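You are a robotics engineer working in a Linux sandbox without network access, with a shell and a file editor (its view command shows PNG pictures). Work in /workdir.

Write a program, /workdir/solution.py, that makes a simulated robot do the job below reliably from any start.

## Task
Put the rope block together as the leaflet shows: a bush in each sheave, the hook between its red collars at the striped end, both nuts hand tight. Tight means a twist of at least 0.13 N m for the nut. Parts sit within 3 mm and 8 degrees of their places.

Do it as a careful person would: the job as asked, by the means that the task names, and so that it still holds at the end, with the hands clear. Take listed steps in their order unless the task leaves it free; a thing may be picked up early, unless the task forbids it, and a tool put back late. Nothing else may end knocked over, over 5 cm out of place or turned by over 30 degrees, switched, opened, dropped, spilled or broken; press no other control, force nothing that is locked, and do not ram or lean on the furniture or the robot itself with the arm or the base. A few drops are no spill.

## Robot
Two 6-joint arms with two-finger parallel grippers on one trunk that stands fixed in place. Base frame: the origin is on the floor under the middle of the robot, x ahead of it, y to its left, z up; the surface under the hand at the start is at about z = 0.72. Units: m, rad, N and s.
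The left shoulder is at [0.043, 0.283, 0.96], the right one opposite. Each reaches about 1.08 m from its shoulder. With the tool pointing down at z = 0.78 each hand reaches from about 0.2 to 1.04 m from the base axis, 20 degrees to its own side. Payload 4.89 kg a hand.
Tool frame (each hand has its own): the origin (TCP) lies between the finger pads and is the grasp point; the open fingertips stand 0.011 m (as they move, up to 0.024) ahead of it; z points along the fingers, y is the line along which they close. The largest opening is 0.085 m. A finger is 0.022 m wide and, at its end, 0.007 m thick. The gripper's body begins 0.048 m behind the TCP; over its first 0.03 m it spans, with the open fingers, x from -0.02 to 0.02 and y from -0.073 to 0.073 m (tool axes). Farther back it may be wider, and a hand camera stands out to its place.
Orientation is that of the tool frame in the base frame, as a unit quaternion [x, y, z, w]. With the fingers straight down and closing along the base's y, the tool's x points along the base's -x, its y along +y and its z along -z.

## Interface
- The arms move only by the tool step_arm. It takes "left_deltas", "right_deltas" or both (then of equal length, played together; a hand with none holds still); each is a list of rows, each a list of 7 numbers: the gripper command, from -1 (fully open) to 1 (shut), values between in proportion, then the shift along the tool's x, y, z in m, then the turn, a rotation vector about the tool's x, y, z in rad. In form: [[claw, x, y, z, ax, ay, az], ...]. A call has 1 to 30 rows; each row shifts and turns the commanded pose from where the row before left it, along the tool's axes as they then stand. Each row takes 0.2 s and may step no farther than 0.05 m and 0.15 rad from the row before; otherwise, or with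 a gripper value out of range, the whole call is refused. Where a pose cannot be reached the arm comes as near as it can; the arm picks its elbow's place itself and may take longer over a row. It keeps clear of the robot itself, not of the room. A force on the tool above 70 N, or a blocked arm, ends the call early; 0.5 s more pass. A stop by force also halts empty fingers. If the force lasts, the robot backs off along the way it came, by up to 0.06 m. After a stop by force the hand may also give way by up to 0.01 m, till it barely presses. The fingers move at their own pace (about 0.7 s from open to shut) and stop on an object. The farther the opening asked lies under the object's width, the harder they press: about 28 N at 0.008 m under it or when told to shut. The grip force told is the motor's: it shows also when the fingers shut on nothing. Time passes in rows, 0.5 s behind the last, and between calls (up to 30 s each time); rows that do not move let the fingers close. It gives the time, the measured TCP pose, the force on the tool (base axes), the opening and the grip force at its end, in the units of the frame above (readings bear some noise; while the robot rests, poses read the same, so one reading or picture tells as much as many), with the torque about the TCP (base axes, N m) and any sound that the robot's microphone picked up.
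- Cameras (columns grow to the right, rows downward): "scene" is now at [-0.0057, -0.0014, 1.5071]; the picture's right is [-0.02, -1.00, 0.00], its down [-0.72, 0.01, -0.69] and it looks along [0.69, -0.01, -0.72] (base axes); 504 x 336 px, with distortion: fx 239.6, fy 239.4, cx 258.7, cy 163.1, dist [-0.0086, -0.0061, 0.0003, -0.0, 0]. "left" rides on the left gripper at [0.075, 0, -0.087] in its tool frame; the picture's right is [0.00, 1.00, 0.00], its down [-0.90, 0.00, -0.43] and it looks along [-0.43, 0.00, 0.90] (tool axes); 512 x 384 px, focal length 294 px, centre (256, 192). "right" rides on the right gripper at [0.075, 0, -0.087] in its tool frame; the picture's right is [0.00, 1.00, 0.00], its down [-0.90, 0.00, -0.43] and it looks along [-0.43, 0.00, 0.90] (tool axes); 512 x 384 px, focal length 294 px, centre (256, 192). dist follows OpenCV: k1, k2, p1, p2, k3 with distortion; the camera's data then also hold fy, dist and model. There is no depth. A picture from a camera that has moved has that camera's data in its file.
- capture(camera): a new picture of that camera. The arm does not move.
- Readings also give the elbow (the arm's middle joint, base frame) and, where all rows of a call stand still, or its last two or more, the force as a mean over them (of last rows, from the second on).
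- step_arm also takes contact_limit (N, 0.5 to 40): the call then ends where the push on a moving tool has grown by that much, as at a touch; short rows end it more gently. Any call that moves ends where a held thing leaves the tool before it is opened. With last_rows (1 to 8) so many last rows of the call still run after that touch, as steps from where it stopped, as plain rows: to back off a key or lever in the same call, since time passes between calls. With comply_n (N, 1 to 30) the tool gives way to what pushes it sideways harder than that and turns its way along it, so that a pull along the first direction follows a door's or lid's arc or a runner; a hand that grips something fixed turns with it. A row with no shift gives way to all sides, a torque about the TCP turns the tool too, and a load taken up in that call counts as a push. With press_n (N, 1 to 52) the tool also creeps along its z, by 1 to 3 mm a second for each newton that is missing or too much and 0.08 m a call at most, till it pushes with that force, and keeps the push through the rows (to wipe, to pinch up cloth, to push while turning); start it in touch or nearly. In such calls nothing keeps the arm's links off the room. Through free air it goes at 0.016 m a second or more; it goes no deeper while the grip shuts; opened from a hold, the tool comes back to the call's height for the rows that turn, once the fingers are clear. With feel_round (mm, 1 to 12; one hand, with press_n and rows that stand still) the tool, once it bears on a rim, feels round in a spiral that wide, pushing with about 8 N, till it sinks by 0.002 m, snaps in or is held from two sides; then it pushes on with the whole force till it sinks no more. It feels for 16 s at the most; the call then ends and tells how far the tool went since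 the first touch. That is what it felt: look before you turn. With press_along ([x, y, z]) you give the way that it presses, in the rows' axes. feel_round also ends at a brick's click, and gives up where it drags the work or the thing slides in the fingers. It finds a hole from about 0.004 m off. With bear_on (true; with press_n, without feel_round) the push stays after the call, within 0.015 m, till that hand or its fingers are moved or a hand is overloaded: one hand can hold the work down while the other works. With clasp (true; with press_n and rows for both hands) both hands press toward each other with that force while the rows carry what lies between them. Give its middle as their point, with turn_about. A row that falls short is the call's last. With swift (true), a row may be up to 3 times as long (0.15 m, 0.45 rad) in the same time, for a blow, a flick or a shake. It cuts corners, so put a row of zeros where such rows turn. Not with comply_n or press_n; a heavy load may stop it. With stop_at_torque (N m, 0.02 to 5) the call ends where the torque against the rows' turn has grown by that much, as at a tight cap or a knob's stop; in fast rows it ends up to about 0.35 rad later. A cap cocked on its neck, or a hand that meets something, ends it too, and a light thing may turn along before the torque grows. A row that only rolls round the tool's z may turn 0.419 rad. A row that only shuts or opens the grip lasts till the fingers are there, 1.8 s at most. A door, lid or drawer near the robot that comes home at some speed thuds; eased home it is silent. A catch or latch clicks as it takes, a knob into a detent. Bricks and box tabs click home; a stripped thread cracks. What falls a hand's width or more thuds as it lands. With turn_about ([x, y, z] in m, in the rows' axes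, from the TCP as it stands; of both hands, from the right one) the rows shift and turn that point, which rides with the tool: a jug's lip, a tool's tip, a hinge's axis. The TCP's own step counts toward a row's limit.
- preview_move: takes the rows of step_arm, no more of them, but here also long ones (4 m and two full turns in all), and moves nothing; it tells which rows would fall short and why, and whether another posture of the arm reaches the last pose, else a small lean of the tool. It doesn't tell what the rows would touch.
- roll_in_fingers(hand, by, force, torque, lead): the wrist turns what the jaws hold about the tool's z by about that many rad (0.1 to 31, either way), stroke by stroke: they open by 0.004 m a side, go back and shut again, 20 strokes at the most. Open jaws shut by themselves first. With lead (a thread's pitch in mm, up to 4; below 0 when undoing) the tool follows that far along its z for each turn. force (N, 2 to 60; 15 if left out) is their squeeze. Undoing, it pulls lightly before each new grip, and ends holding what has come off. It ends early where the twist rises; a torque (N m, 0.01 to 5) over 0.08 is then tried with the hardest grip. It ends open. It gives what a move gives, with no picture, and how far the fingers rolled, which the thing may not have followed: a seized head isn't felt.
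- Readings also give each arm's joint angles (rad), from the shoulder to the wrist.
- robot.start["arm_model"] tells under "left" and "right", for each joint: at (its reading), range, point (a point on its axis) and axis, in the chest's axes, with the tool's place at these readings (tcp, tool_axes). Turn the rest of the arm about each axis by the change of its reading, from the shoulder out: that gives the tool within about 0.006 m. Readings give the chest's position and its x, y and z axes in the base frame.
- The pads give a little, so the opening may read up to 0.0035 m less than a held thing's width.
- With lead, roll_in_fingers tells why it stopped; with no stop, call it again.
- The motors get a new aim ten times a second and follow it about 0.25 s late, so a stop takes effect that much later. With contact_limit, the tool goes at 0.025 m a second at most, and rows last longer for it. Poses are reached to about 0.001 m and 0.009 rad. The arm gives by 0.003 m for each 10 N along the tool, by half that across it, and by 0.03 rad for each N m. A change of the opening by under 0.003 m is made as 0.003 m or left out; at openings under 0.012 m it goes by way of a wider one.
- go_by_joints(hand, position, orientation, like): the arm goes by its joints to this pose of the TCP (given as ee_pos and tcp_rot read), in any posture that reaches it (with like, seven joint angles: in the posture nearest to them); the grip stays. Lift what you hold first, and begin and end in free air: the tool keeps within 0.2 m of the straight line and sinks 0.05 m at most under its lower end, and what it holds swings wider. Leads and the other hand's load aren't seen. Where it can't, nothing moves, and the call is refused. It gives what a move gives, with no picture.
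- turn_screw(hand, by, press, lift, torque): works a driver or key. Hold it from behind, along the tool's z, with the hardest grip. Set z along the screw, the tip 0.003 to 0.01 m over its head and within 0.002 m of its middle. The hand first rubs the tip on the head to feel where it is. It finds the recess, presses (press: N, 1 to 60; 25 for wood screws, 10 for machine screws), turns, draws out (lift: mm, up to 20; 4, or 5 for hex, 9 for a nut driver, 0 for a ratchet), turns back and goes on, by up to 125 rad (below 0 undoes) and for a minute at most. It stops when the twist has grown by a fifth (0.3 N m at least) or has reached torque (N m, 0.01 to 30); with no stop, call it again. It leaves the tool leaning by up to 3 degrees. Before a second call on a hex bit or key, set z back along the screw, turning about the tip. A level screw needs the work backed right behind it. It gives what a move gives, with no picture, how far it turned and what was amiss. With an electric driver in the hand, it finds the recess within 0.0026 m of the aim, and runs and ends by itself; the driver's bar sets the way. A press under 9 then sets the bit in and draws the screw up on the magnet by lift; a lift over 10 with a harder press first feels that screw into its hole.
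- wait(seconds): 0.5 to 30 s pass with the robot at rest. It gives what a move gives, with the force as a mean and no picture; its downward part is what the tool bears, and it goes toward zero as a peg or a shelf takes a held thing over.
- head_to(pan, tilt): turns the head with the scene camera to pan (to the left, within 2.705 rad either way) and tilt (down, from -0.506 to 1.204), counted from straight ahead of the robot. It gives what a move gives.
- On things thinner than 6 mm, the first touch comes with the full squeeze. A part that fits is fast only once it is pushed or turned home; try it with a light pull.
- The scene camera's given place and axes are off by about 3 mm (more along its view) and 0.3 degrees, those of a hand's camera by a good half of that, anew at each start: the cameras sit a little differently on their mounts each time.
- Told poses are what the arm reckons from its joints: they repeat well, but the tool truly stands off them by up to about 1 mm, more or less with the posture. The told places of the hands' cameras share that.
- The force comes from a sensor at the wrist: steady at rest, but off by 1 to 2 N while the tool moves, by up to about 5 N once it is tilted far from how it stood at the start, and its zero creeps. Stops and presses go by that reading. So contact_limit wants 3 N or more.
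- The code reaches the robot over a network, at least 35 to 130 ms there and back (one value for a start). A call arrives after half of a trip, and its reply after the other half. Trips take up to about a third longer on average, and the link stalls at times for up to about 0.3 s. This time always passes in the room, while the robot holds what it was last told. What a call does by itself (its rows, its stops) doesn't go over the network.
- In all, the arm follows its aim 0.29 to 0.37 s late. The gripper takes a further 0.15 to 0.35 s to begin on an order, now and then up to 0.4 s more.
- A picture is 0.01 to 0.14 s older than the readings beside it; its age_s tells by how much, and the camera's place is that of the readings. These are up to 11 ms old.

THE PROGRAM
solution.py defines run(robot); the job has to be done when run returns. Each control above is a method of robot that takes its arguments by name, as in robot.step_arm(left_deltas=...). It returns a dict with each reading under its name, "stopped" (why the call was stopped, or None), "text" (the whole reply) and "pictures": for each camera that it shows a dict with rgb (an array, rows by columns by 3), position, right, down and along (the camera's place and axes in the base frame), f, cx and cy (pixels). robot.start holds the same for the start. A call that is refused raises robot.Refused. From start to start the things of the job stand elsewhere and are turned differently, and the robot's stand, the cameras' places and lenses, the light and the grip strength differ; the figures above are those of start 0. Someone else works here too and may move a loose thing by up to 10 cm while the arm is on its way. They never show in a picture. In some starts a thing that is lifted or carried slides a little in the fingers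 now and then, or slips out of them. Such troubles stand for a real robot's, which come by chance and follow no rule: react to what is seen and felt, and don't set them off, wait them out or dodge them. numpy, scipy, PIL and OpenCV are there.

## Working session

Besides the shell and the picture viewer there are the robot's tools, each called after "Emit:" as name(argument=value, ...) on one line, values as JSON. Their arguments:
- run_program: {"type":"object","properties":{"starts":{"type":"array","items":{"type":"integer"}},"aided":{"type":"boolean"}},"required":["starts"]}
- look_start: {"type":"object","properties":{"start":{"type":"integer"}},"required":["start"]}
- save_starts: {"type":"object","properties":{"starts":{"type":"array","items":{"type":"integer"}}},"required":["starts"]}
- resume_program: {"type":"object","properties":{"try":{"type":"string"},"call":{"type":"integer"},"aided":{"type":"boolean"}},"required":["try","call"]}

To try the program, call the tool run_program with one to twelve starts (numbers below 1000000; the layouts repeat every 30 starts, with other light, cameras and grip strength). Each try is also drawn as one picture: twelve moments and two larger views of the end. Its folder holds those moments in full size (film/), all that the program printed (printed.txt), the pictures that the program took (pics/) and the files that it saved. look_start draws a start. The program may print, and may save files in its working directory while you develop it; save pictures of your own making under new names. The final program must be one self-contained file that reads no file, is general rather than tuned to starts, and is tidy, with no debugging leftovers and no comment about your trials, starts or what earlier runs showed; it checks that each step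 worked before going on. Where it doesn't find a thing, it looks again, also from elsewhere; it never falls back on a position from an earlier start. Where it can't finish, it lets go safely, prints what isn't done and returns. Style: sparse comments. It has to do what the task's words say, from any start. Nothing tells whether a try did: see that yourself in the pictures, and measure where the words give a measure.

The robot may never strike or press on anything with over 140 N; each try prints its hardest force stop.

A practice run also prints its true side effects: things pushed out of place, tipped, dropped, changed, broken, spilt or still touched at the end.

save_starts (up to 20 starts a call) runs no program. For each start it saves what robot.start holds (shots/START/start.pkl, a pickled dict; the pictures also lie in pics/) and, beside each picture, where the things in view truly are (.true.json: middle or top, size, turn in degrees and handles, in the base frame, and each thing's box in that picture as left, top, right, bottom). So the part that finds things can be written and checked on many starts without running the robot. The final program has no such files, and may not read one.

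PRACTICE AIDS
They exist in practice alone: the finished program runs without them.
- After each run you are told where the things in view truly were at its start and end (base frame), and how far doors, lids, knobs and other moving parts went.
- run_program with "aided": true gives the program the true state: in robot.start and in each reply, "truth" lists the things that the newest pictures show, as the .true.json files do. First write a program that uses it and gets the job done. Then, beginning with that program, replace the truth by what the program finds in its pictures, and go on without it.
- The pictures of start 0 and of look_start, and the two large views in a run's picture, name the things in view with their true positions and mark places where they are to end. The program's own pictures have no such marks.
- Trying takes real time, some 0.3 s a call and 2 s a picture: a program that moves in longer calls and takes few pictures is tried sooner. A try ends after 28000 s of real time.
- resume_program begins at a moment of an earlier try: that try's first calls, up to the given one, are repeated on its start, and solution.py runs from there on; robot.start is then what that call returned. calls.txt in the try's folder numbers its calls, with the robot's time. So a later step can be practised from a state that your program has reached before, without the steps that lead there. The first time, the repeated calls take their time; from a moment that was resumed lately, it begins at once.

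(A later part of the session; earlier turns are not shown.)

```bash
cd /workdir/dev && cat p2_vision.py
```

```text
# ---------------------------------------------------------------- seeing

def ramp(value, low, high):
    return np.clip((value - low) / (high - low), 0, 1)


def sample(image, pixels):
    flat = pixels.reshape(-1, 2).astype(np.float32)
    padded = np.resize(flat, (len(flat) // 1024 + 1, 1024, 2))
    values = cv2.remap(image, padded, None, cv2.INTER_LINEAR)
    return values.reshape(-1, *image.shape[2:])[:len(flat)].reshape(pixels.shape[:-1] + image.shape[2:])


def told_place(picture):
    axes = np.array([picture[k] for k in ('right', 'down', 'along')], float).T
    return pose(picture['position'], turn=Rotation.from_matrix(axes).as_rotvec())


def tones_of(rgb):
    """Red and blue against green, and the light, all as logarithms."""
    logs = np.log(cv2.GaussianBlur(np.asarray(rgb, np.float32), (0, 0), 0.8) + 8)
    return np.dstack([logs[..., 0] - logs[..., 1], logs[..., 2] - logs[..., 1], logs.mean(2)])


def commonest(tones):
    some = tones[::max(1, len(tones) // 300)]
    return some[np.argmax((np.abs(some[:, None] - some).sum(2) < 0.05).sum(1))]


def find_table(picture):
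    """The table top's frame: x runs inward from its front edge, y along it from the middle of the parts."""
    place, tones = told_place(picture), tones_of(picture['rgb']) * np.float32((1, 1, 0.15))
    gaze = place[:3, 3] + place[:3, 2] * (TABLE - place[2, 3]) / place[2, 2]

    def from_above(frame, x, y):
        q = carry(inv(place) @ frame, np.dstack(np.meshgrid(x, y, [0.0], indexing='ij')))
        return sample(tones, (picture['cx'], picture['cy']) + picture['f'] * q[..., :2] / q[..., 2:])

    x, y = np.arange(-0.65, 0.2, 0.01), np.arange(-0.6, 0.6, 0.005)
    near = from_above(pose(gaze), x[30:], y[40:-40]).reshape(-1, 3)
    warmth = near[:, 0] - near[:, 1]
    wood = commonest(near[warmth > np.median(warmth)])
    edges = []
    for yaw in np.radians(np.arange(-70, 71)):
        wooden = 1 - ramp(np.abs(from_above(pose(gaze, yaw), x, y) - wood).sum(2), 0.06, 0.14)
        step = np.correlate(wooden.mean(1), [-1 / 5] * 5 + [1 / 15] * 15)
        edges.append((step.max(), yaw, x[step.argmax() + 5]))
    _, yaw, front = max(edges)
    frame = pose(gaze, yaw) @ pose((front, 0, 0))
    labels, _ = ndimage.label(np.abs(from_above(frame, np.arange(0.02, 0.46, 0.005), y) - wood).sum(2) > 0.45)
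    rim = np.concatenate([labels[0], labels[-1], labels[:, 0], labels[:, -1]])
    spots = y[np.nonzero(~np.isin(labels, [0, *rim]))[1]]
    return frame @ pose((0, np.percentile(spots, (3, 97)).mean() if len(spots) else 0.0, 0))


class Camera:
    """What a hand's camera can see from one place, past its own fingers."""

    def __init__(self, picture, place, tool, gap):
        self.f, self.centre = picture['f'], np.array([picture['cx'], picture['cy']]) - 0.5
        self.size = picture['rgb'].shape[:2]
        self.place, self.eye, self.tool = place, place[:3, 3], tool
        self.open_view = self.past_fingers(gap)

    def project(self, points, place=None):
        place = self.place if place is None else place
        q = (points - place[:3, 3]) @ place[:3, :3]
        return self.centre + self.f * q[..., :2] / np.maximum(q[..., 2:], 0.01)

    def onto(self, pixels, z):
        xy = (np.asarray(pixels, float) - self.centre) / self.f
        ray = np.concatenate([xy, np.ones_like(xy[..., :1])], -1) @ self.place[:3, :3].T
        return self.eye + ray * (z - self.eye[2]) / np.minimum(ray[..., 2:], -0.05)

    def past_fingers(self, gap):
        mask = np.ones(self.size, np.uint8)
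        inner, tip = gap / 2, fingertips(gap)
        solids = [[(11, inner, tip), (11, inner + 8 * MM, tip), (11, inner, tip - 0.04),
                   (8, inner + 0.015, tip - 0.01), (8, inner + 0.016, tip - 0.04)],
                  [(14, inner, tip - 0.04), (12, inner + 0.03, tip - 0.04),
                   (19, min(inner, 0.014), -0.06), (19, 0.075, -0.06), (12, 0.075, -0.045)]]
        for side in (-1, 1):
            for solid in solids:
                corners = [(s * x * MM, side * y, z) for x, y, z in solid for s in (-1, 1)]
                pixels = self.project(carry(self.tool, corners))
                cv2.fillConvexPoly(mask, cv2.convexHull(np.round(pixels).astype(np.int32)), 0)
        mask = cv2.erode(mask, np.ones((7, 7), np.uint8))
        mask[:3] = mask[-10:] = mask[:, :3] = mask[:, -3:] = 0
        return mask.astype(np.float32)

    def visible(self, points, others=()):
        seen = sample(self.open_view, self.project(points)) > 0.99
        for shape, T in others:
            back = inv(T)
            seen &= ~shape.hides(carry(back, points), carry(back, self.eye), 1.5 * MM)
        return seen

    def edges(self, shape, T, others=()):
        """The model's visible edge points, their normals in the picture, and their share."""
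        points, tangents = shape.edges(carry(inv(T), self.eye))
        seen = self.visible(carry(T, points), others)
        points, tangents = points[seen], tangents[seen]
        along = unit(self.project(carry(T, points + 1e-4 * tangents)) - self.project(carry(T, points)))
        return points, along[:, ::-1] * (1, -1), seen.mean()


class View(Camera):
    """A picture of a hand's camera, with its colours told from the table's."""

    def __init__(self, picture, told, mount, tool, gap, top):
        self.told, self.top, self.table = told, top, top[2, 3]
        super().__init__(picture, told @ mount, tool, gap)
        self.rgb = np.asarray(picture['rgb'], np.float32)
        self.colours = self.classify()
        smooth = cv2.GaussianBlur(self.rgb, (0, 0), 0.6)
        light = smooth.mean(2, keepdims=True)
        self.tones = np.dstack([light, 1.2 * (smooth - light)])
        self.brightness = np.exp(cv2.GaussianBlur(np.log(light[..., 0] + 30), (0, 0), 3))

    def over_table(self, points, depth, width):
        x, y, _ = np.moveaxis(carry(inv(self.top), points), -1, 0)
        return (x > -0.02) & (x < depth) & (np.abs(y) < width)

    def classify(self):
        tone, (rows, columns) = tones_of(self.rgb), self.size
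        small, open_view = tone[2::4, 2::4], self.open_view[2::4, 2::4] > 0
        pixels = np.dstack(np.meshgrid(np.arange(2, columns, 4), np.arange(2, rows, 4)))
        likely = open_view & self.over_table(self.onto(pixels, self.table), 0.4, 0.48)
        wood = commonest(small[likely if likely.sum() > 500 else open_view][:, :2])
        weight = (open_view & (np.abs(small[..., :2] - wood).sum(2) < 0.09)).astype(np.float32)
        overall = small[weight > 0].mean(0)
        local = ((cv2.GaussianBlur(small * weight[..., None], (0, 0), 8) + 0.02 * overall)
                 / (cv2.GaussianBlur(weight, (0, 0), 8)[..., None] + 0.02))
        r, b, light = np.moveaxis(tone - cv2.resize(local, (columns, rows)), 2, 0)
        blue, red = ramp(b - r, 0.45, 0.6), ramp(r + 0.7 * np.minimum(b, 0), 0.2, 0.35)
        maps = {
            'blue': blue,
            'grey': ramp(b - r, 0.08, 0.15) * (1 - blue) * ramp(light, -1.0, -0.75),
            'red': red,
            'gold': ramp(r - b, 0.18, 0.32) * ramp(light, -1.7, -1.3) * (1 - red),
            'black': ramp(-light, 0.45, 0.75) * ramp(b - r, -0.25, -0.1) * (1 - blue),
            'table': (1 - ramp(np.abs(b - r), 0.08, 0.15)) * ramp(light, -1.0, -0.7)}
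        return {name: (value * self.open_view).astype(np.float32) for name, value in maps.items()}

    def contrast(self, pixels, normals):
        along = normals[..., ::-1] * (0.7, -0.7)
        step = sum(sample(self.tones, pixels + 0.7 * normals + s * along)
                   - sample(self.tones, pixels - 0.7 * normals + s * along) for s in (-1, 1))
        return np.linalg.norm(step, axis=-1) / 2

    def nearest_edges(self, pixels, normals, span):
        """For each pixel the best edge along its normal: its offset and its strength."""
        offsets = np.arange(-span - 0.5, span + 0.51, 0.25)
        g = self.contrast(pixels[:, None] + offsets[:, None] * normals[:, None], normals[:, None])
        g = ndimage.gaussian_filter1d(g, 1.2, axis=1) / sample(self.brightness, pixels)[:, None]
        before, at, after = g[:, :-2], g[:, 1:-1], g[:, 2:]
        merit = ((at > before) & (at >= after)) * np.sqrt(at) * np.exp(-(offsets[1:-1] / span) ** 2)
        i, k = np.arange(len(g)), merit.argmax(1)
        bend = np.minimum(before[i, k] - 2 * at[i, k] + after[i, k], -1e-9)
        offset = offsets[k + 1] + np.clip(0.125 * (before[i, k] - after[i, k]) / bend, -0.2, 0.2)
        return offset, at[i, k] * (merit[i, k] > 0)

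    def share(self, colour, xy, z, T, others=()):
        """How much of these points of a part shows this colour; None if few are in view."""
        points = carry(T, level(xy, z))
        points = points[self.visible(points, others)]
        if len(points) < 0.15 * len(xy):
            return None
        return sample(self.colours[colour], self.project(points)).mean()


class Fit:
    """A part's model drawn onto a picture's edges.

    slack: how far the start may be off, along and about the part's own axes.
    """

    def __init__(self, view, shape, start, slack, others=(), spans=(3, 2, 1.5, 1.5)):
        self.view, self.shape, self.others = view, shape, others
        self.T, self.match, self.merit, self.seen = start, 0.0, 0.0, 0.0
        slack, change = np.array(slack, float), np.zeros(6)
        slack[5] *= shape.period > 0

        def moved(c):
            return start @ pose(c[:3] * slack[:3], turn=c[3:] * slack[3:])

        for span in spans:
            points, normals, self.seen = view.edges(shape, moved(change), others)
            if len(points) < 12:
                return
            pixels = view.project(carry(moved(change), points))
            offset, strength = view.nearest_edges(pixels, normals, span)
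            found = pixels + offset[:, None] * normals
            trust = ramp(strength, 0.02, 0.1)

            def misses(c):
                return ((view.project(carry(moved(c), points)) - found) * normals).sum(1)

            for _ in range(3):
                miss = misses(change)
                slope = np.array([misses(change + 1e-3 * e) - miss for e in np.eye(6)]).T / 1e-3
                weight = trust / (1 + (miss / (span / 3)) ** 2)
                change = change - np.linalg.solve(slope.T * weight @ slope + np.eye(6),
                                                  slope.T * weight @ miss + change)
        self.T = moved(change)
        close = (np.abs(misses(change)) < 1.0) * trust
        self.match = close.mean()
        self.merit = (np.exp(-(misses(change) / 0.6) ** 2) * trust).mean()
        self.pairs = points, found, normals, close

    def colour(self):
        shape = self.shape
        return self.view.share(shape.colour, shape.face, shape.height, self.T, self.others) or 0.0


def search(view, shape, starts, radius, others=(), axes=((1, 0, 0), (0, 1, 0))):
    """The shift of one of these poses whose edges fall best on the picture's."""
    best, best_score = starts[0], -1.0
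    step = max(0.9 * np.linalg.norm(starts[0][:3, 3] - view.eye) / view.f, radius / 12)
    line = np.arange(-round(radius / step), round(radius / step) + 1) * step
    shifts = np.dstack(np.meshgrid(line, line)).reshape(-1, 2) @ np.array(axes, float)
    for T in starts:
        points, normals, _ = view.edges(shape, T, others)
        if len(points) < 12:
            continue
        thin = slice(None, None, 1 + len(points) // 130)
        pixels = view.project(carry(T, points[thin]) + shifts[:, None])
        strength = view.contrast(pixels, normals[thin]) / np.maximum(sample(view.brightness, pixels), 30)
        scores = np.minimum(strength, 0.2).mean(1)
        if scores.max() > best_score:
            best, best_score = shifted(T, shifts[scores.argmax()]), scores.max()
    return best


def by_colour(view, patches, middle, radius):
    """The level pose near middle at which patches (points, colour, weight) best meet their colours."""
    line = np.arange(-radius, radius + MM, 5 * MM)
    shifts = np.dstack(np.meshgrid(line, line, [0.0])).reshape(-1, 3)
    best, best_score = None, -np.inf
    for yaw in np.arange(0, TURN, TURN / 48):
        T = pose(middle, yaw)
        scores = sum(weight * sample(view.colours[colour], view.project(carry(T, points) + shifts[:, None])).mean(1)
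                     for points, colour, weight in patches)
        if scores.max() > best_score:
            best, best_score = shifted(T, shifts[scores.argmax()]), scores.max()
    return best


def long_part(view, shape, middle):
    """The pose of a long part that best covers a blob of its colour."""
    patches = [(shape.face[:60], shape.colour, 1.0), (shape.around[:60], shape.colour, -1.0)]
    if shape.stripe is not None:
        patches.append((shape.band, 'gold', 0.3))
    patches = [(level(xy, 0.7 * shape.height) - shape.middle, *rest) for xy, *rest in patches]
    return by_colour(view, patches, middle, 0.02) @ pose(-shape.middle)


def lying_flat(height=1.0 * MM):
    return 5 * MM, 5 * MM, height, 1e-4, 1e-4, 0.2


def settle(view, shape, T, radius, others=(), spread=0.07, slack=lying_flat()):
    """Fits a part that lies flat within radius of this pose."""
    if not shape.period:
        turns = [0.0]
    elif shape is NUT:
        turns = np.arange(-3, 3) * TURN / 36
    else:
        turns = np.arange(-round(spread / 0.023), round(spread / 0.023) + 1) * 0.023
    starts = [T @ pose(shape.middle, turn) @ pose(-shape.middle) for turn in turns]
    return Fit(view, shape, search(view, shape, starts, radius, others), slack, others)


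def blobs(view, colour, z, least, most):
    """Where patches of this colour lie, if their area on the level z is within bounds."""
    mask = (view.colours[colour] > 0.5).astype(np.uint8)
    mask = cv2.morphologyEx(mask, cv2.MORPH_CLOSE, np.ones((3, 3), np.uint8))
    _, _, stats, centres = cv2.connectedComponentsWithStats(mask)
    for stat, centre in zip(stats[1:], centres[1:]):
        at, right, below = view.onto(centre + np.array([(0, 0), (1, 0), (0, 1)]), z)
        if least < stat[4] * abs(np.cross(right - at, below - at)[2]) < most:
            yield at


def detect(view, shape, others=()):
    """All parts of one kind that lie flat in this view, the best fit first."""
    levels = [view.table + REST.height, view.table] if shape in (FRONT, PLATE) else [view.table]
    most = 1.6 * shape.area + 1.6 * shape.width * shape.height
    if shape.period == TURN:
        most *= 1.6
    fits = []
    for at in blobs(view, shape.colour, levels[0] + shape.height / 2, 0.25 * shape.area, most):
        if not view.over_table(at, 0.53, 0.65):
            continue
        if not view.visible(at[None] - UP * shape.height / 2, others)[0]:
            continue
        starts = [pose((at[0], at[1], z)) for z in levels]
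        if shape.period == TURN:
            tries = [settle(view, shape, long_part(view, shape, T[:3, 3]), 0.014, others, 0.12) for T in starts]
        else:
            tries = [settle(view, shape, T, 6 * MM + 0.1 * shape.width, others) for T in starts]
        fit = max(tries, key=lambda f: f.merit)
        if genuine(fit) and all(apart(fit.T, f.T) > shape.width / 2 for f in fits):
            fits.append(fit)
    return sorted(fits, key=lambda f: -f.match)


def genuine(fit):
    view, shape = fit.view, fit.shape
    if fit.match < 0.6 or fit.seen < 0.6 or fit.colour() < 0.35:
        return False
    on_table = view.share('table', shape.around, view.table - fit.T[2, 3], fit.T,
                          [*fit.others, (shape, fit.T)])
    if on_table is not None and on_table < 0.4:
        return False
    if shape in (BACK, FRONT):
        pins = pin_share(view, fit.T)
        return pins is not None and (pins > 0.3) == (shape is BACK)
    return True


def pin_share(view, T):
    """How far pins are seen to stand on a cheek at this pose."""
    points = [(x, 0, z) for x, top in PIN_TOP.items() for z in np.linspace(0.6, 0.97, 6) * top]
    points = carry(shifted(T, (0, 0, view.table - T[2, 3])), points)
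    points = points[view.visible(points)]
    return sample(view.colours['grey'], view.project(points)).mean() if len(points) > 8 else None


def overlap(a, b):
    """Whether two things, each with a shape and a pose T, claim the same place."""
    if a.shape.area < b.shape.area:
        a, b = b, a
    points = carry(inv(a.T) @ b.T, level(b.shape.face, 0))
    return (a.shape.outside(points[:, :2]) < MM).mean() > 0.4


def detect_all(view, shapes, others=()):
    """The parts of these kinds in a view; of two that claim one place the better is kept."""
    fits = [fit for shape in shapes for form in shape.forms for fit in detect(view, form, others)]
    kept = []
    for fit in sorted(fits, key=lambda f: -(f.match * f.colour() + 0.3 * (f.shape.area > 7e-4))):
        if any(overlap(fit, k) for k in kept):
            continue
        if not view.visible(carry(fit.T, [fit.shape.middle + UP * fit.shape.height]),
                            [(k.shape, k.T) for k in kept if k.shape is BACK])[0]:
            continue
        kept.append(fit)
    return kept


class Hull:
    """The space over the table where several views agree on a colour that no known thing accounts for."""

    CELL = 3 * MM
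    AXES = np.arange(0, 0.48, CELL), np.arange(-0.65, 0.65, CELL), np.arange(CELL / 2, 0.09, CELL)

    def __init__(self, views, colour, things, wanted):
        self.top = views[0].top
        self.points = carry(self.top, np.stack(np.meshgrid(*self.AXES, indexing='ij'), -1))
        alike = [(s, T) for s, T in things if s.colour == colour or (colour == 'gold' and s.stripe is not None)]
        things = [thing for thing in things if thing[0] is not REST]
        some = sum(sample(view.colours[colour], view.project(self.points)) for view in views) > 1.2
        for shape, T in things:
            some[some] = shape.distance(carry(inv(T), self.points[some])) > 0
        points = self.points[some]
        seen = shown = fresh = 0.0
        for view in views:
            pixels = view.project(points)
            behind = view.onto(pixels, view.table - MM)
            visible = view.visible(points, things) & wanted(behind)
            hit = sample(view.colours[colour], pixels) * visible
            seen, shown, fresh = seen + visible, shown + hit, fresh + hit * view.visible(behind, alike)
        self.value = np.zeros(some.shape)
        self.value[some] = shown * (0.4 * shown + 0.6 * fresh) / np.maximum(seen, 2) ** 2

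    def filled(self, points):
        """For each set of points, how far it lies within the hull."""
        index = (carry(inv(self.top), points) - [axis[0] for axis in self.AXES]) / self.CELL
        return ndimage.map_coordinates(self.value, np.moveaxis(index, -1, 0), order=1).mean(-1)

    def poses(self, shape, count):
        """Poses of a part, upright or not, in which it fits the hull best."""
        random, tries = np.random.default_rng(0), 20000
        solid, centre = shape.solid, shape.solid.mean(0)
        weights = self.value.ravel() ** 2 + 1e-12
        anchors = self.points.reshape(-1, 3)[random.choice(len(weights), tries, p=weights / weights.sum())]
        tilts = [0, 0, 0.2, 0.4, 0.6] + ([1.0, 1.57, 1.57, 1.57] if shape.reach < 0.02 else [])
        angles = np.c_[random.uniform(0, TURN, tries), random.choice(tilts, tries), random.uniform(0, TURN, tries)]
        turns = Rotation.from_euler('ZYZ', angles).as_matrix()
        places = anchors - (turns @ (random.choice(solid, tries) - centre)[..., None])[..., 0]

        def scores(turns, places):
            return self.filled((solid - centre) @ np.swapaxes(turns, -1, -2) + places[..., None, :])

        best = np.argsort(-scores(turns, places))[:200]
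        turns, places, each = turns[best], places[best], np.arange(200)
        for size in np.geomspace(1, 0.25, 10):
            steps = size * random.normal(size=(20, 1, 6)) * (np.arange(20) > 0)[:, None, None]
            new_turns = Rotation.from_rotvec(0.1 * steps[:, 0, 3:]).as_matrix()[:, None] @ turns
            new_places = places + 3 * MM * steps[..., :3]
            best = scores(new_turns, new_places).argmax(0)
            turns, places = new_turns[best, each], new_places[best, each]
        return [pose(places[i], turn=Rotation.from_matrix(turns[i]).as_rotvec()) @ pose(-centre)
                for i in np.argsort(-scores(turns, places))[:count]]

    def clear(self, shape, T):
        points = carry(inv(T), self.points[self.value > 0])
        self.value[self.value > 0] *= shape.outside(points[:, :2]) > 3 * MM


def top_toward(shape, T, point):
    """The same pose of a part that is alike on both faces, with its top toward this point."""
    if shape in HOOKS or carry(inv(T), point)[2] > shape.height / 2:
        return T
    return T @ pose(shape.height * UP, turn=(np.pi, 0, 0))


def fit_freely(views, shape, T, things):
    """Fits a part in any pose to several views in turn; gives the pose and how well it matches."""
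    for slack, spans in ((1.0, (6, 3)), (0.4, (3, 2)), (0.15, (1.5,))):
        fits = []
        for view in views:
            fits.append(Fit(view, shape, top_toward(shape, T, view.eye),
                            slack * np.array([3 * MM] * 3 + [0.15] * 3), things, spans))
            T = fits[-1].T
    return T, sum(fit.match * fit.seen for fit in fits) / max(sum(fit.seen for fit in fits), 1.5)
```

```bash
cd /workdir/dev && cat p3_hand.py
```

```text
# ---------------------------------------------------------------- moving

class Trouble(Exception):
    """A step did not go as meant and has to be looked at again."""


class BlockMoved(Trouble):
    pass


class Slipped(Trouble):
    def __init__(self, shape, where):
        super().__init__(f'the {shape.name} slipped out of the fingers')
        self.shape, self.where = shape, where


def hand_points(gap):
    """Points on the hand's outside in the tool frame."""
    inner, tip = gap / 2, fingertips(gap)
    points = []
    for back, half, thick in ((0, 11, 7.5), (12, 11, 13), (28, 11, 16), (40, 15, 28), (55, 19, 38)):
        points += [(x * half * MM, side * (inner + y * thick * MM), tip - back * MM)
                   for x in (-1, 0, 1) for y in (0, 0.5, 1) for side in (-1, 1)]
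    for angle in np.arange(12) * TURN / 12:
        c, s = np.cos(angle), np.sin(angle)
        points += [(0.038 * c, 0.074 * s, -0.07), (0.075 + 0.03 * c, 0.03 * s, -0.078),
                   (0.075 + 0.03 * c, 0.03 * s, -0.11), (0.045 * c, 0.045 * s, -0.15),
                   (0.06 * c, 0.06 * s, -0.23)]
    return np.array(points)


class Hand:
    WIDEST = 0.085

    def __init__(self, rig, side):
        self.rig, self.side = rig, side
        model = rig.now['arm_model'][side]
        self.shoulder = np.array(model['point'][0]) + rig.now['chest position']
        self.picture = rig.now['pictures'][side]
        self.aim, self.opening = self.tool, self.WIDEST
        self.camera = inv(self.tool) @ told_place(self.picture)
        self.mount, self.calibrated = np.eye(4), False
        self.table = TABLE
        self.around, self.load = None, None
        self.held, self.match = np.eye(4), 0.0

    def reading(self, name):
        return self.rig.now[f'{self.side}_{name}']

    @property
    def tool(self):
        return pose(self.reading('ee_pos'), turn=Rotation.from_quat(self.reading('tcp_rot')).as_rotvec())

    @property
    def gap(self):
        return self.reading('finger_gap')

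    def bearing(self, position):
        """The direction of the arm's plane when the tool is at this position."""
        x, y = position[:2] - self.shoulder[:2]
        return np.arctan2(y, x) + np.sign(self.shoulder[1]) * np.arcsin(0.134 / max(np.hypot(x, y), 0.2))

    def twist(self, T):
        """How far the wrist is turned from its middle at this tool pose."""
        return wrap(tool_yaw(T) - self.bearing(T[:3, 3]))

    def heading(self, T):
        return self.bearing(T[:3, 3]) + self.twist(T)

    def spare(self, T):
        """How much reach is left at this tool pose; below 0 it is out of reach."""
        wrist = carry(T, (0, 0, -0.242)) - self.shoulder
        out = np.sqrt(max(wrist[0] ** 2 + wrist[1] ** 2 - 0.134 ** 2, 0)) - 0.1 * abs(T[2, 2])
        return min(0.8 - np.hypot(out, wrist[2]), 0.3 * (2.85 - abs(self.twist(T))))

    def within_reach(self, T):
        """This pose, drawn toward the shoulder as far as need be."""
        back = unit((self.shoulder - T[:3, 3]) * (1, 1, 0))
        poses = [shifted(T, back * length) for length in np.arange(0, 0.5, 0.02)]
        return next((U for U in poses if self.spare(U) > 0), poses[-1])

    def play(self, rows, **limits):
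        claw = float(np.clip(1 - 2 * self.opening / self.WIDEST, -1, 1))
        rows = [[claw, *map(float, row)] for row in rows]
        for i in range(0, len(rows), 30):
            stopped = self.rig.call('step_arm', **{f'{self.side}_deltas': rows[i:i + 30]}, **limits)
            if stopped:
                return stopped
        return None

    def between(self, start, goal, count):
        """Poses on the straight way; the yaw never passes the wrist's end stop."""
        yaws = self.heading(start), self.heading(goal)
        leans = [Rotation.from_matrix((inv(tool_down(T[:3, 3], yaw)) @ T)[:3, :3]).as_rotvec()
                 for T, yaw in zip((start, goal), yaws)]
        return [tool_down(start[:3, 3] + s * (goal[:3, 3] - start[:3, 3]), yaws[0] + s * (yaws[1] - yaws[0]))
                @ pose(turn=leans[0] + s * (leans[1] - leans[0])) for s in np.linspace(0, 1, count + 1)]

    def move(self, goal, step=0.04, turn_step=0.13, **limits):
        """Goes straight to a pose; tells why it stopped, if it did."""
        start, way = self.aim, goal[:3, 3] - self.aim[:3, 3]
        length = np.linalg.norm(way)
        turn = sum(np.linalg.norm(row[3:]) for row in rows_along(self.between(start, goal, 8)))
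        path = self.between(start, goal, int(max(length / step, turn / turn_step)) + 1)
        stopped = self.play(rows_along(path), **limits)
        if stopped and turn < 0.02 and 'contact_limit' in limits:
            self.aim = shifted(start, way * ((self.tool - start)[:3, 3] @ way) / max(length, 1e-6) ** 2)
        elif stopped:
            self.aim = self.tool
        else:
            self.aim = goal
            self.reckon(0.7 if length > 0.05 else 0.0 if limits else 0.3)
        return stopped

    def reckon(self, gain):
        """Draws the pose that the arm is thought to aim at toward the measured one."""
        off = inv(self.aim) @ self.tool
        turn = Rotation.from_matrix(off[:3, :3]).as_rotvec()
        if np.linalg.norm(turn) > 0.03 or np.linalg.norm(off[:3, 3]) > 4 * MM:
            self.aim = self.tool
        else:
            self.aim = self.aim @ pose(gain * off[:3, 3], turn=0.4 * gain * turn)

    def go(self, goal, step=0.04):
        stopped = self.move(goal, step)
        self.check_load()
        if stopped or np.linalg.norm((self.tool - goal)[:3, 3]) > 0.01:
            raise Trouble(f'the {self.side} hand did not get there ({stopped})')

    def follow(self, path):
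        self.play(rows_along([self.aim, *path]))
        self.aim = path[-1]
        self.check_load()

    def lower(self, z, step=4 * MM, force=4.0):
        """Goes down to the height z; True if it touches something on the way."""
        stopped = self.move(shifted(self.aim, (z - self.tool[2, 3]) * UP), step, contact_limit=force)
        self.check_load()
        return stopped is not None

    def home_in(self, goal, lever):
        """Comes down over a pose anew, so that the joints' play is taken up."""
        for _ in range(2):
            shift = (goal - self.tool)[:3, 3] * (1, 1, 0)
            turn = wrap(tool_yaw(goal) - tool_yaw(self.tool))
            if np.hypot(np.linalg.norm(shift), lever * turn) < 0.45 * MM:
                return
            aim = shifted(self.aim @ pose(yaw=-turn * (lever > 0)), shift)
            self.follow([shifted(aim, rise * MM * UP) for rise in (6, 6, 4, 2, 0)])

    def rest(self):
        """The steady force and torque on the tool."""
        self.play(np.zeros((3, 6)))
        return np.array([*self.reading('wrist_force'), *self.reading('torque')])

    def rub(self, radius, press):
        """Goes down by press, and then once round a small circle."""
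        middle = shifted(self.aim, -press * UP)
        ring = [shifted(middle, (radius * np.cos(a), radius * np.sin(a), 0)) for a in np.arange(13) * TURN / 10]
        self.follow([middle, *ring, middle])

    def reach_down(self, goal):
        """Goes over a pose and carefully down to it."""
        if apart(goal, self.tool) > MM or abs(wrap(tool_yaw(goal) - tool_yaw(self.tool))) > 0.01:
            self.go(at_height(goal, self.aim[2, 3]))
        if self.lower(goal[2, 3], 5 * MM, 5.0) and self.tool[2, 3] > goal[2, 3] + 1.5 * MM:
            raise Trouble(f'the {self.side} hand met something on its way down')

    def close_on(self, shape):
        self.open_to(shape.pinch - 9 * MM if shape.pinch > 0.021 else 0.0)
        self.around = shape
        if abs(self.gap + 0.7 * MM - shape.pinch) > 3 * MM:
            raise Trouble(f'the {shape.name} is not between the fingers')

    def roll(self, by, twist):
        """One stroke on a nut with the hardest grip, ending open; True if it met this twist."""
        stopped = self.rig.call('roll_in_fingers', hand=self.side, by=by, force=60, torque=twist, lead=PITCH / MM)
        self.aim, self.opening, self.load = self.tool, self.gap, None
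        return stopped is not None and 'twist' in stopped

    def let_go(self):
        if self.around:
            self.open_to(max(self.gap, self.around.pinch) + 0.012)
        self.load = self.around = None

    def check_load(self):
        if self.load and self.gap < self.around.pinch - 5 * MM:
            shape, self.load = self.load, None
            raise Slipped(shape, self.tool[:3, 3])

    def open_to(self, width):
        width = min(width, self.WIDEST)
        if abs(width - self.opening) > 1e-6:
            self.opening = width
            self.play([np.zeros(6)])

    def look(self):
        self.rig.call('capture', camera=self.side)
        self.picture = self.rig.now['pictures'][self.side]
        # The picture gives the finer axes; only the tool's own position turns true with the wrist.
        tool = told_place(self.picture) @ inv(self.camera)
        tool[:3, 3] = self.tool[:3, 3]
        return View(self.picture, tool @ self.camera, self.mount, tool, self.gap, at_height(self.rig.top, self.table))

    def would_see(self, tool):
        return Camera(self.picture, tool @ self.camera @ self.mount, tool, self.gap)

    def facing(self, point, yaw, height, lean=0.0, slope=-0.2):
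        """The tool pose whose camera is this high over a point and has it in the upper picture."""
        T = tool_down((0, 0, 0), yaw, lean)
        camera = T @ self.camera
        ray = camera[:3, :3] @ (0, slope, 1)
        return shifted(T, point + ray * height / ray[2] - camera[:3, 3])


def rows_along(path):
    steps = [inv(a) @ b for a, b in zip(path, path[1:])]
    return [np.append(T[:3, 3], Rotation.from_matrix(T[:3, :3]).as_rotvec()) for T in steps]


class Rig:
    def __init__(self, robot):
        self.robot, self.now = robot, dict(robot.start)
        self.top = find_table(self.now['pictures']['scene'])
        self.hands = [Hand(self, side) for side in ('left', 'right')]

    def call(self, control, **arguments):
        try:
            reply = getattr(self.robot, control)(**arguments)
        except self.robot.Refused as refusal:
            raise Trouble(f'{control} was refused ({refusal})') from refusal
        self.now.update(reply)
        return reply.get('stopped')
```

```bash
cd /workdir/dev && sed -n 1,470p p4_task.py
```

```text
# ---------------------------------------------------------------- the table

KINDS = (FRONT, PLATE, SHEAVE, HOOK, COLLAR, BUSH, SPACER, NUT)
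# Ways to look over the table: the height, a shift along it and a turn of the camera.
SURVEYS = ((0.28, 0.0, 0.0), (0.22, 0.08, 0.0), (0.22, -0.08, 0.0), (0.2, -0.04, 0.5), (0.2, 0.04, -0.5))


class Part:
    def __init__(self, shape, T, score=1.0, distance=1.0):
        self.shape, self.T, self.score, self.distance = shape, T, score, distance

    @classmethod
    def seen(cls, fit):
        return cls(fit.shape, fit.T, fit.match * fit.seen * min(1.0, fit.colour() / 0.7),
                   np.linalg.norm(fit.T[:3, 3] - fit.view.eye) / fit.seen)

    def update(self, new):
        self.score = max(self.score, new.score)
        if new.distance < 1.25 * self.distance or apart(new.T, self.T) > 0.012:
            turned = yaw_of(new.T) - yaw_of(self.T)
            back = wrap(turned, self.shape.period) - turned if self.shape.period else -turned
            self.T, self.distance = new.T @ pose(yaw=back), new.distance

    def outline(self):
        return carry(self.T, level(self.shape.around, 0))


class Bench:
    """What is known of the table: loose parts, the rest, bare wood, and the leaflet behind."""

    CELL = 0.005
    X, Y = np.arange(-0.05, 0.68, CELL), np.arange(-0.75, 0.75, CELL)

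    def __init__(self, top):
        self.top, self.parts, self.rest = top, [], None
        self.cells = carry(top, np.dstack(np.meshgrid(self.X, self.Y, [0.0], indexing='ij')))
        self.bare = np.zeros(self.cells.shape[:2], bool)
        self.front = np.full(len(self.Y), 0.38)

    def map(self, view):
        pixels = view.project(self.cells)
        self.bare |= sample(view.colours['table'], pixels) > 0.6
        bare = ndimage.binary_opening(self.bare, iterations=2)
        labels, _ = ndimage.label(~bare & (self.X[:, None] > 0.33))
        behind = np.isin(labels, labels[-1][labels[-1] > 0])
        behind = ndimage.binary_opening(np.pad(behind, 6, 'edge'), np.ones((9, 9)))[6:-6, 6:-6]
        self.front = ndimage.minimum_filter1d(self.X[np.where(behind.any(0), behind.argmax(0), -1)], 5)

    def note(self, view, fits, others=()):
        """Takes in the parts found in a view, and forgets those that have plainly gone."""
        for old in list(self.parts):
            if not any(overlap(old, fit) for fit in fits) and view.edges(old.shape, old.T, others)[2] > 0.9:
                seen = view.share(old.shape.colour, old.shape.face, old.shape.height / 2, old.T, others)
                if seen is not None and seen < 0.15:
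                    self.parts.remove(old)
        for new in map(Part.seen, fits):
            rivals = [old for old in self.parts if overlap(old, new)]
            known = [old for old in rivals if old.shape is new.shape]
            if known:
                known[0].update(new)
            elif all(old.score < new.score for old in rivals):
                self.parts = [old for old in self.parts if old not in rivals] + [new]
        if self.rest:
            self.parts = [p for p in self.parts if p.shape in REST_UNDER or not overlap(p, self.rest)]

    def forget(self, part):
        self.parts = [p for p in self.parts if p is not part]

    def forget_under(self, things):
        self.parts = [p for p in self.parts if not any(overlap(p, Part(*thing)) for thing in things)]

    def place_rest(self, table):
        for shape, offset in REST_UNDER.items():
            for part in self.best(shape, 1):
                if self.rest is None and part.T[2, 3] > table + REST.height / 2:
                    self.rest = Part(REST, at_height(part.T @ offset, table))

    def best(self, shape, count):
        return sorted((p for p in self.parts if p.shape in shape.forms), key=lambda p: -p.score)[:count]

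    def from_leaflet(self, points):
        x, y, rise = carry(inv(self.top), points).T
        return np.maximum(0.94 * (np.interp(y, self.Y, self.front) + 0.3 * rise - x), rise - 0.275)

    def clear_of_leaflet(self, T):
        depth = (inv(self.top) @ T)[0, 3]
        return shifted(T, self.top[:3, 0] * min(0.0, 0.23 - depth))

    def open_spots(self):
        """Points with bare wood all round, those that both hands reach best first."""
        room = ndimage.distance_transform_edt(self.bare) * self.CELL
        free = (room > 0.04) & (self.X[:, None] > 0.04) & (self.X[:, None] < 0.3) & (np.abs(self.Y) < 0.48)
        spots = self.cells[::6, ::6][free[::6, ::6]]
        return sorted(spots[:, :2], key=lambda spot: np.hypot(spot[0] - 0.62, spot[1]))


def same(a, b):
    return a.shape in b.shape.forms and overlap(a, b)


def distance_to(things, points):
    return min([1.0] + [shape.distance(carry(inv(T), points)).min() for shape, T in things])


# ---------------------------------------------------------------- getting about and looking

class Site:
    """The two hands over the table, and the block as far as it is built."""

    def __init__(self, robot):
        self.rig = Rig(robot)
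        self.hands, self.bench = self.rig.hands, Bench(self.rig.top)
        self.block, self.hook, self.done, self.surveys = None, HOOK, 0, 0

    def form(self, step):
        return self.hook if step is HOOK_STEP else step[0]

    def seat(self, step):
        return self.block @ pose((step[1], 0, step[2]))

    def stack(self, but=None):
        return [(self.form(step), self.seat(step)) for step in STEPS[:self.done] if step is not but]

    def built(self, but=None):
        return [] if self.block is None else [(BACK, self.block), *self.stack(but)]

    def frame(self):
        """The model by which the block is found."""
        return CLOSED if FRONT_STEP in STEPS[:self.done] else BACK

    def obstacles(self, but=None):
        things = [p for p in self.bench.parts if p is not but]
        if self.bench.rest and not (but and but.shape in REST_UNDER):
            things.append(self.bench.rest)
        return [(p.shape, p.T) for p in things] + self.built()

    def clearance(self, hand, tool, gap, things=()):
        points = carry(tool, hand_points(gap))
        near = [(shape, T) for shape, T in things if apart(T, tool) < 0.25]
        return min(self.bench.from_leaflet(points).min(), distance_to(near, points))

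    def travel_height(self, hand):
        below = fingertips(0.02)
        if hand.load:
            below = max(below, Part(hand.load, hand.held).outline()[:, 2].max())
        return hand.table + 0.08 + below

    def travel(self, hand, goal):
        """Up, over everything on the table, and on to a pose; the other hand makes room."""
        for other in self.hands:
            if other is not hand:
                self.park(other)
        self.cross(hand, goal)

    def rise(self, hand):
        if hand.aim[2, 3] < self.travel_height(hand) - 3 * MM:
            hand.go(at_height(hand.aim, self.travel_height(hand)), 0.02)

    def cross(self, hand, goal):
        self.rise(hand)
        over = at_height(goal, max(goal[2, 3], self.travel_height(hand)))
        points = hand_points(hand.gap)
        if hand.load:
            points = np.vstack([points, Part(hand.load, hand.held).outline()])
        room = [self.bench.from_leaflet(carry(T, points)).min() for T in hand.between(hand.aim, over, 16)]
        if min(room) < min(0.02, room[0] - 2 * MM, room[-1] - 2 * MM):
            for T in (hand.aim, over):
                hand.go(self.bench.clear_of_leaflet(T))
        hand.go(over)
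        if over[2, 3] > goal[2, 3] + MM:
            hand.go(goal)

    def park(self, hand):
        place = tool_down((0.48, np.sign(hand.shoulder[1]) * 0.48, hand.table + 0.28))
        if np.linalg.norm((hand.aim - place)[:3, 3]) > 0.02:
            self.cross(hand, place)

    def vantage(self, hand, point, yaw, height, lean=0.0):
        """A free pose within reach from which the camera sees this point."""
        for slope in (-0.2, -0.1, 0.0, 0.1):
            goal = hand.facing(point, yaw, height, lean, slope)
            goal[2, 3] = max(goal[2, 3], self.travel_height(hand))
            if hand.spare(goal) > 0 and self.clearance(hand, goal, hand.gap) > 0.01:
                return goal
        return None

    def observe(self, hand):
        view = hand.look()
        shapes = KINDS if self.block is not None else (BACK, *KINDS)
        self.bench.note(view, detect_all(view, shapes, self.built()), self.built())
        self.bench.forget_under(self.built())
        return view

    def look_over(self):
        """Finds the table anew with the head's camera, the arms out of the way."""
        for hand in self.hands:
            self.park(hand)
        self.rig.call('capture', camera='scene')
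        self.rig.top = find_table(self.rig.now['pictures']['scene'])
        self.bench = Bench(self.rig.top)

    def survey(self):
        """Looks over the whole table with the hands' cameras, each time from other places."""
        height, shift, turn = SURVEYS[self.surveys % len(SURVEYS)]
        self.surveys, views = self.surveys + 1, []
        for i, y in enumerate((0.36, 0.11, -0.14, -0.39)):
            places = [self.bench.top @ tool_down((x, y + shift, height), turn) for x in (0.04, 0.24)]
            hand = max(self.hands, key=lambda hand: hand.spare(places[1]))
            hand.open_to(hand.WIDEST)
            for place in places[::-1 if i % 2 else 1]:
                self.travel(hand, hand.within_reach(place))
                views.append(self.observe(hand))
                self.bench.map(views[-1])
        self.bench.place_rest(self.hands[0].table)
        if self.block is None and self.bench.best(BACK, 1):
            self.block = self.bench.best(BACK, 1)[0].T
            self.bench.parts = [p for p in self.bench.parts if p.shape is not BACK]
        return views

    def needed(self, shape):
        return sum(step[0] in shape.forms for step in STEPS[self.done:])

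    def lacks(self, *shapes):
        return self.block is None or any(len(self.bench.best(s, 9)) < self.needed(s) for s in shapes)

    def look_round(self, hand, point):
        """Looks at the table round a point from well above."""
        hand.open_to(hand.WIDEST)
        goal = self.vantage(hand, np.append(point[:2], hand.table), hand.bearing(point), 0.3)
        if goal is not None:
            self.travel(hand, goal)
            return self.observe(hand)
        return None

    def views_round(self, point):
        """Several near views of a place on the table."""
        point = np.append(point[:2], self.hands[0].table + 0.02)
        hand = max(self.hands, key=lambda hand: hand.spare(tool_down(point)) + 0.2 * hand.calibrated)
        hand.open_to(hand.WIDEST)
        views = []
        for turn, lean in ((-1.5, 0.0), (0, -0.3), (0, 0.35), (1.5, 0.0)):
            goal = hand.within_reach(hand.facing(point, hand.bearing(point) + turn, 0.25, lean, 0.0))
            if self.clearance(hand, goal, hand.gap) < 0.01:
                goal = self.bench.clear_of_leaflet(goal)
            self.travel(hand, goal)
            views.append(self.observe(hand))
        return views

    def find_stray(self, views, shape, near=None):
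        """A part that lies anyhow, in the pose that these views bear out best, with its score."""
        things, best = self.obstacles(), Part(shape, None, 0.0)
        solids = [thing for thing in things if thing[0] is not REST]

        def wanted(points):
            close = near is None or np.linalg.norm(points[:, :2] - near[:2], axis=1) < 0.2
            return close & (self.bench.from_leaflet(points) > 0) & (carry(inv(self.bench.top), points)[:, 0] > 0)

        hull = Hull(views, shape.colour, things, wanted)
        for _ in range(5):
            for form in shape.forms:
                starts = hull.poses(form, 16)
                for T, match in (fit_freely(views, form, start, things) for start in starts):
                    points = carry(T, form.solid)
                    room = min(distance_to(solids, points), points[:, 2].min() - views[0].table)
                    if match > best.score and room > -2.5 * MM and hull.filled(points) > 0.25:
                        best = Part(form, T, match)
            if best.score > 0.85:
                break
            hull.clear(form, starts[0])
        return best

    def fit_block(self, view, held=()):
        """Finds the block near where it last stood."""
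        self.block = pose((*self.block[:2, 3], view.table), yaw_of(self.block))
        others = [*self.stack(but=FRONT_STEP), *held]
        rise, match, seen = (0.6 * MM, 0.6, 0.1) if self.frame() is BACK else (0.2 * MM, 0.52, 0.25)
        for radius, spread in ((5 * MM, 0.03), (14 * MM, 0.2)):
            fit = settle(view, self.frame(), self.block, radius, others, spread, lying_flat(rise))
            if fit.match > match and fit.seen > seen:
                self.block = fit.T
                return fit
        return None

    def calibrate(self, hand):
        """Works out how the camera sits on the hand from several views of the back cheek."""
        hand.open_to(hand.WIDEST)
        fits = []
        for turn, lean, height in ((0, 0, 0.27), (-1.4, 0, 0.21), (0, 0.3, 0.24), (1.4, 0, 0.21), (0, -0.3, 0.2)):
            middle = carry(self.block, BACK.middle)
            goal = self.vantage(hand, middle, hand.bearing(middle) + turn, height, lean)
            if goal is None:
                continue
            self.travel(hand, goal)
            view = hand.look()
            fit = self.fit_block(view) or self.spot_block(view)
            if fit and fit.seen > 0.4:
                fits = [f for f in fits if apart(f.T, fit.T) < 0.01] + [fit]
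        if len(fits) < 3:
            return

        def unpack(v):
            block = fits[0].T @ pose(v[6:9] * (0.02, 0.02, 0), v[9] * 0.2)
            return (hand.mount @ pose(v[:3] * 2.5 * MM, turn=v[3:6] * 0.003),
                    at_height(block, hand.table + v[8] * 0.5 * MM))

        def misses(v):
            mount, block = unpack(v)
            out = [v]
            for fit, wobble in zip(fits, v[10:].reshape(-1, 3)):
                points, found, normals, trust = fit.pairs
                pixels = fit.view.project(carry(block, points), shifted(fit.view.told @ mount, wobble * 0.25 * MM))
                out.append(((pixels - found) * normals).sum(1) * trust)
            return np.concatenate(out)

        solved = least_squares(misses, np.zeros(10 + 3 * len(fits))).x
        if np.abs(solved[10:]).max() < 5:
            hand.mount, self.block = unpack(solved)
            hand.table, hand.calibrated = self.block[2, 3], True

    def spot_block(self, view):
        """Finds the block by its colours, a hand's width or so from where it last stood."""
        things = [(shape, inv(self.block) @ T) for shape, T in self.built() if shape not in HOOKS]
        pins = np.array([(x, 0, top - 3 * MM) for x, top in PIN_TOP.items() if x != AXLE])
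        patches = [(pins, 'grey', 0.1), (level(BACK.around[:40], 0), 'blue', -0.5)]
        for i, (shape, T) in enumerate(things):
            faces = [(shape.face[:30], shape.colour, np.sqrt(shape.area / BACK.area))]
            if shape.stripe is not None:
                faces.append((shape.band, 'gold', 0.3))
            for xy, colour, weight in faces:
                points = carry(T, level(xy, shape.height))
                bare = np.ones(len(points), bool)
                for upper, U in things[i + 1:]:
                    bare &= upper.outside(carry(inv(U), points)[:, :2]) > 2 * MM
                if bare.any():
                    patches.append((points[bare], colour, weight * bare.mean()))
        old, self.block = self.block, by_colour(view, patches, self.block[:3, 3], 0.13)
        fit = self.fit_block(view)
        if fit is None or (pin_share(view, fit.T) or 0.0) < 0.25:
            self.block = old
            return None
        self.bench.forget_under(self.built())
        return fit

    def find_block(self):
        middle = carry(self.block, BACK.middle)
        for turn, hand in itertools.product((0, 0.9, -0.9), self.nearest_first(middle)):
            goal = self.vantage(hand, middle, hand.bearing(middle) + turn, 0.33)
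            if goal is not None:
                hand.open_to(hand.WIDEST)
                self.travel(hand, goal)
                view = hand.look()
                if self.fit_block(view) or self.spot_block(view):
                    return
        raise Trouble('the block is not to be seen')

    def nearest_first(self, point):
        return sorted(self.hands, key=lambda hand: np.linalg.norm((hand.aim[:3, 3] - point)[:2]))


# ---------------------------------------------------------------- the job

# Twists in N m: a nut that has come down, and a tight one. The last is for a block that turns along.
SNUG, TIGHT = 0.11, (0.22, 0.2, 0.17)


def open_width(shape):
    return min(shape.pinch + shape.spread, Hand.WIDEST)


def grip_on(shape, turn, on_table=True, lean=0.0):
    """A tool pose that grips a part, in the part's frame."""
    tips = {SHEAVE: 1.5, NUT: 3.0}.get(shape, 2.0)
    if shape in REST_UNDER:
        tips = -0.2 if on_table else -4.0
    ends = tool_down((0, 0, (tips + 11 * np.sin(lean)) * MM), turn, -lean)
    return shape.handle @ ends @ pose((0, 0, -fingertips(shape.pinch)))


def pinches(shape):
    """Frames in a part whose y runs across it where flat pads can close on it, each with that width."""
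    for (x, y, width), turn in itertools.product(shape.holds, np.arange(48) * TURN / 48):
        middle = pose((x, y, shape.height / 2), turn)
        pads = [(along * MM, side * (width / 2 + MM), 0) for along in range(-11, 12) for side in (-1, 1)]
        if shape.outside(carry(middle, pads)[:, :2]).min() > 0:
            yield middle, width


def at_yaw(seat, grip, yaw):
    """The tool pose of this yaw that puts a round part, so gripped, on its seat."""
    return seat @ pose(yaw=yaw - yaw_of(seat) - tool_yaw(grip)) @ grip


def on_flats(start, yaw):
    """The yaw at or just after start at which the jaws meet a nut's flats as they do at yaw."""
    return start + 0.1 - (start + 0.1 - yaw) % NUT.period


def mouths(step):
    """How high over its seat a part meets the ends of what it goes over."""
    shape, pin, height = step
    if shape is SHEAVE:
        return [BUSH.height]
    return [PIN_TOP[x] - height for x in ((PLAIN, AXLE) if shape in REST_UNDER else (pin,))]


class Job(Site):
    def __init__(self, robot):
        super().__init__(robot)
        self.begun, self.taken, self.doubted, self.tight = False, None, [], []

    # -- choosing grips and places

    def grips(self, hand, part, lean=0.0):
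        """The tool poses in a part's frame by which this hand can take it, with their merits, the best first."""
        shape, things, options = part.shape, self.obstacles(part), []
        for turn in np.arange(0, TURN - 0.01, min(shape.period, TURN / 2) or TURN / 24):
            grip = grip_on(shape, turn, part.T[2, 3] < hand.table + REST.height / 2, lean)
            merit = self.ease(hand, part.T @ grip, shape, things)
            if merit is not None:
                options.append((grip, merit - turn * (shape in HOOKS)))
        return sorted(options, key=lambda option: -option[1])

    def ease(self, hand, tool, shape, things=()):
        """How easy a pose is for a hand that is open round this part; None if it cannot be."""
        spare = min(hand.spare(tool), hand.spare(shifted(tool, 0.08 * UP)))
        room = self.clearance(hand, tool, open_width(shape), things) if spare > 0 else 0.0
        if room < 1.5 * MM:
            return None
        return min(room, 0.012) / 0.006 + min(spare, 0.04) / 0.04 - 0.3 * abs(hand.twist(tool))

    def setting(self, hand, step, grip):
        """The best tool pose that seats a part held in this grip, with its merit; or None."""
        shape, seat = step[0], self.seat(step)
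        if shape.period == TURN:
            goals = [seat @ grip]
        elif shape is NUT:
            stroke = self.stroke(hand, seat @ grip)
            goals = [at_yaw(seat, grip, stroke[0])] if stroke else []
        else:
            goals = [at_yaw(seat, grip, yaw_of(seat) + turn) for turn in (0, np.pi)]
        options = [(goal, merit) for goal in goals if (merit := self.ease(hand, goal, shape)) is not None]
        return max(options, key=lambda option: option[1], default=None)

    def stroke(self, hand, tool):
        """The yaw at which the longest free turn of a nut begins, and its length."""
        place = tool[:3, 3]
        for stroke in (2 * NUT.period, NUT.period):
            for middle in sorted(np.arange(-8, 9) * 0.25, key=abs):
                yaws = hand.bearing(place) + middle + np.linspace(stroke / 2, -stroke / 2 - 0.2, 9)
                if all(hand.spare(T) > 0 and self.clearance(hand, T, open_width(NUT)) > 6 * MM
                       for T in (tool_down(place, yaw) for yaw in yaws)):
                    return yaws[0], stroke
        return None

    def plan(self, step, parts):
        """The best hand, part and grip that lead straight to this step's seat."""
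        plans = []
        for hand, part in itertools.product(self.hands, parts):
            for grip, merit in self.grips(hand, part)[:2 if part.shape.period == TURN else 1]:
                if setting := self.setting(hand, step, grip):
                    plans.append((merit + setting[1] + 3 * hand.calibrated, hand, part, grip))
        return max(plans, key=lambda plan: plan[0])[1:] if plans else None

    def free_places(self, hand, shape, grip, things):
        """Poses on the bare table where this hand can put a part down, the handiest first."""
        things = [*things, (self.hook, self.seat(HOOK_STEP))]
        for x, y in self.bench.open_spots():
            for turn in (0, 0.8, -0.8, 1.6, -1.6, 2.4, -2.4)[:7 if shape.period == TURN else 1]:
                spot = pose((x, y, hand.table), hand.bearing(np.array([x, y])) + turn - tool_yaw(grip))
                place = Part(shape, spot @ pose(-shape.middle))
```

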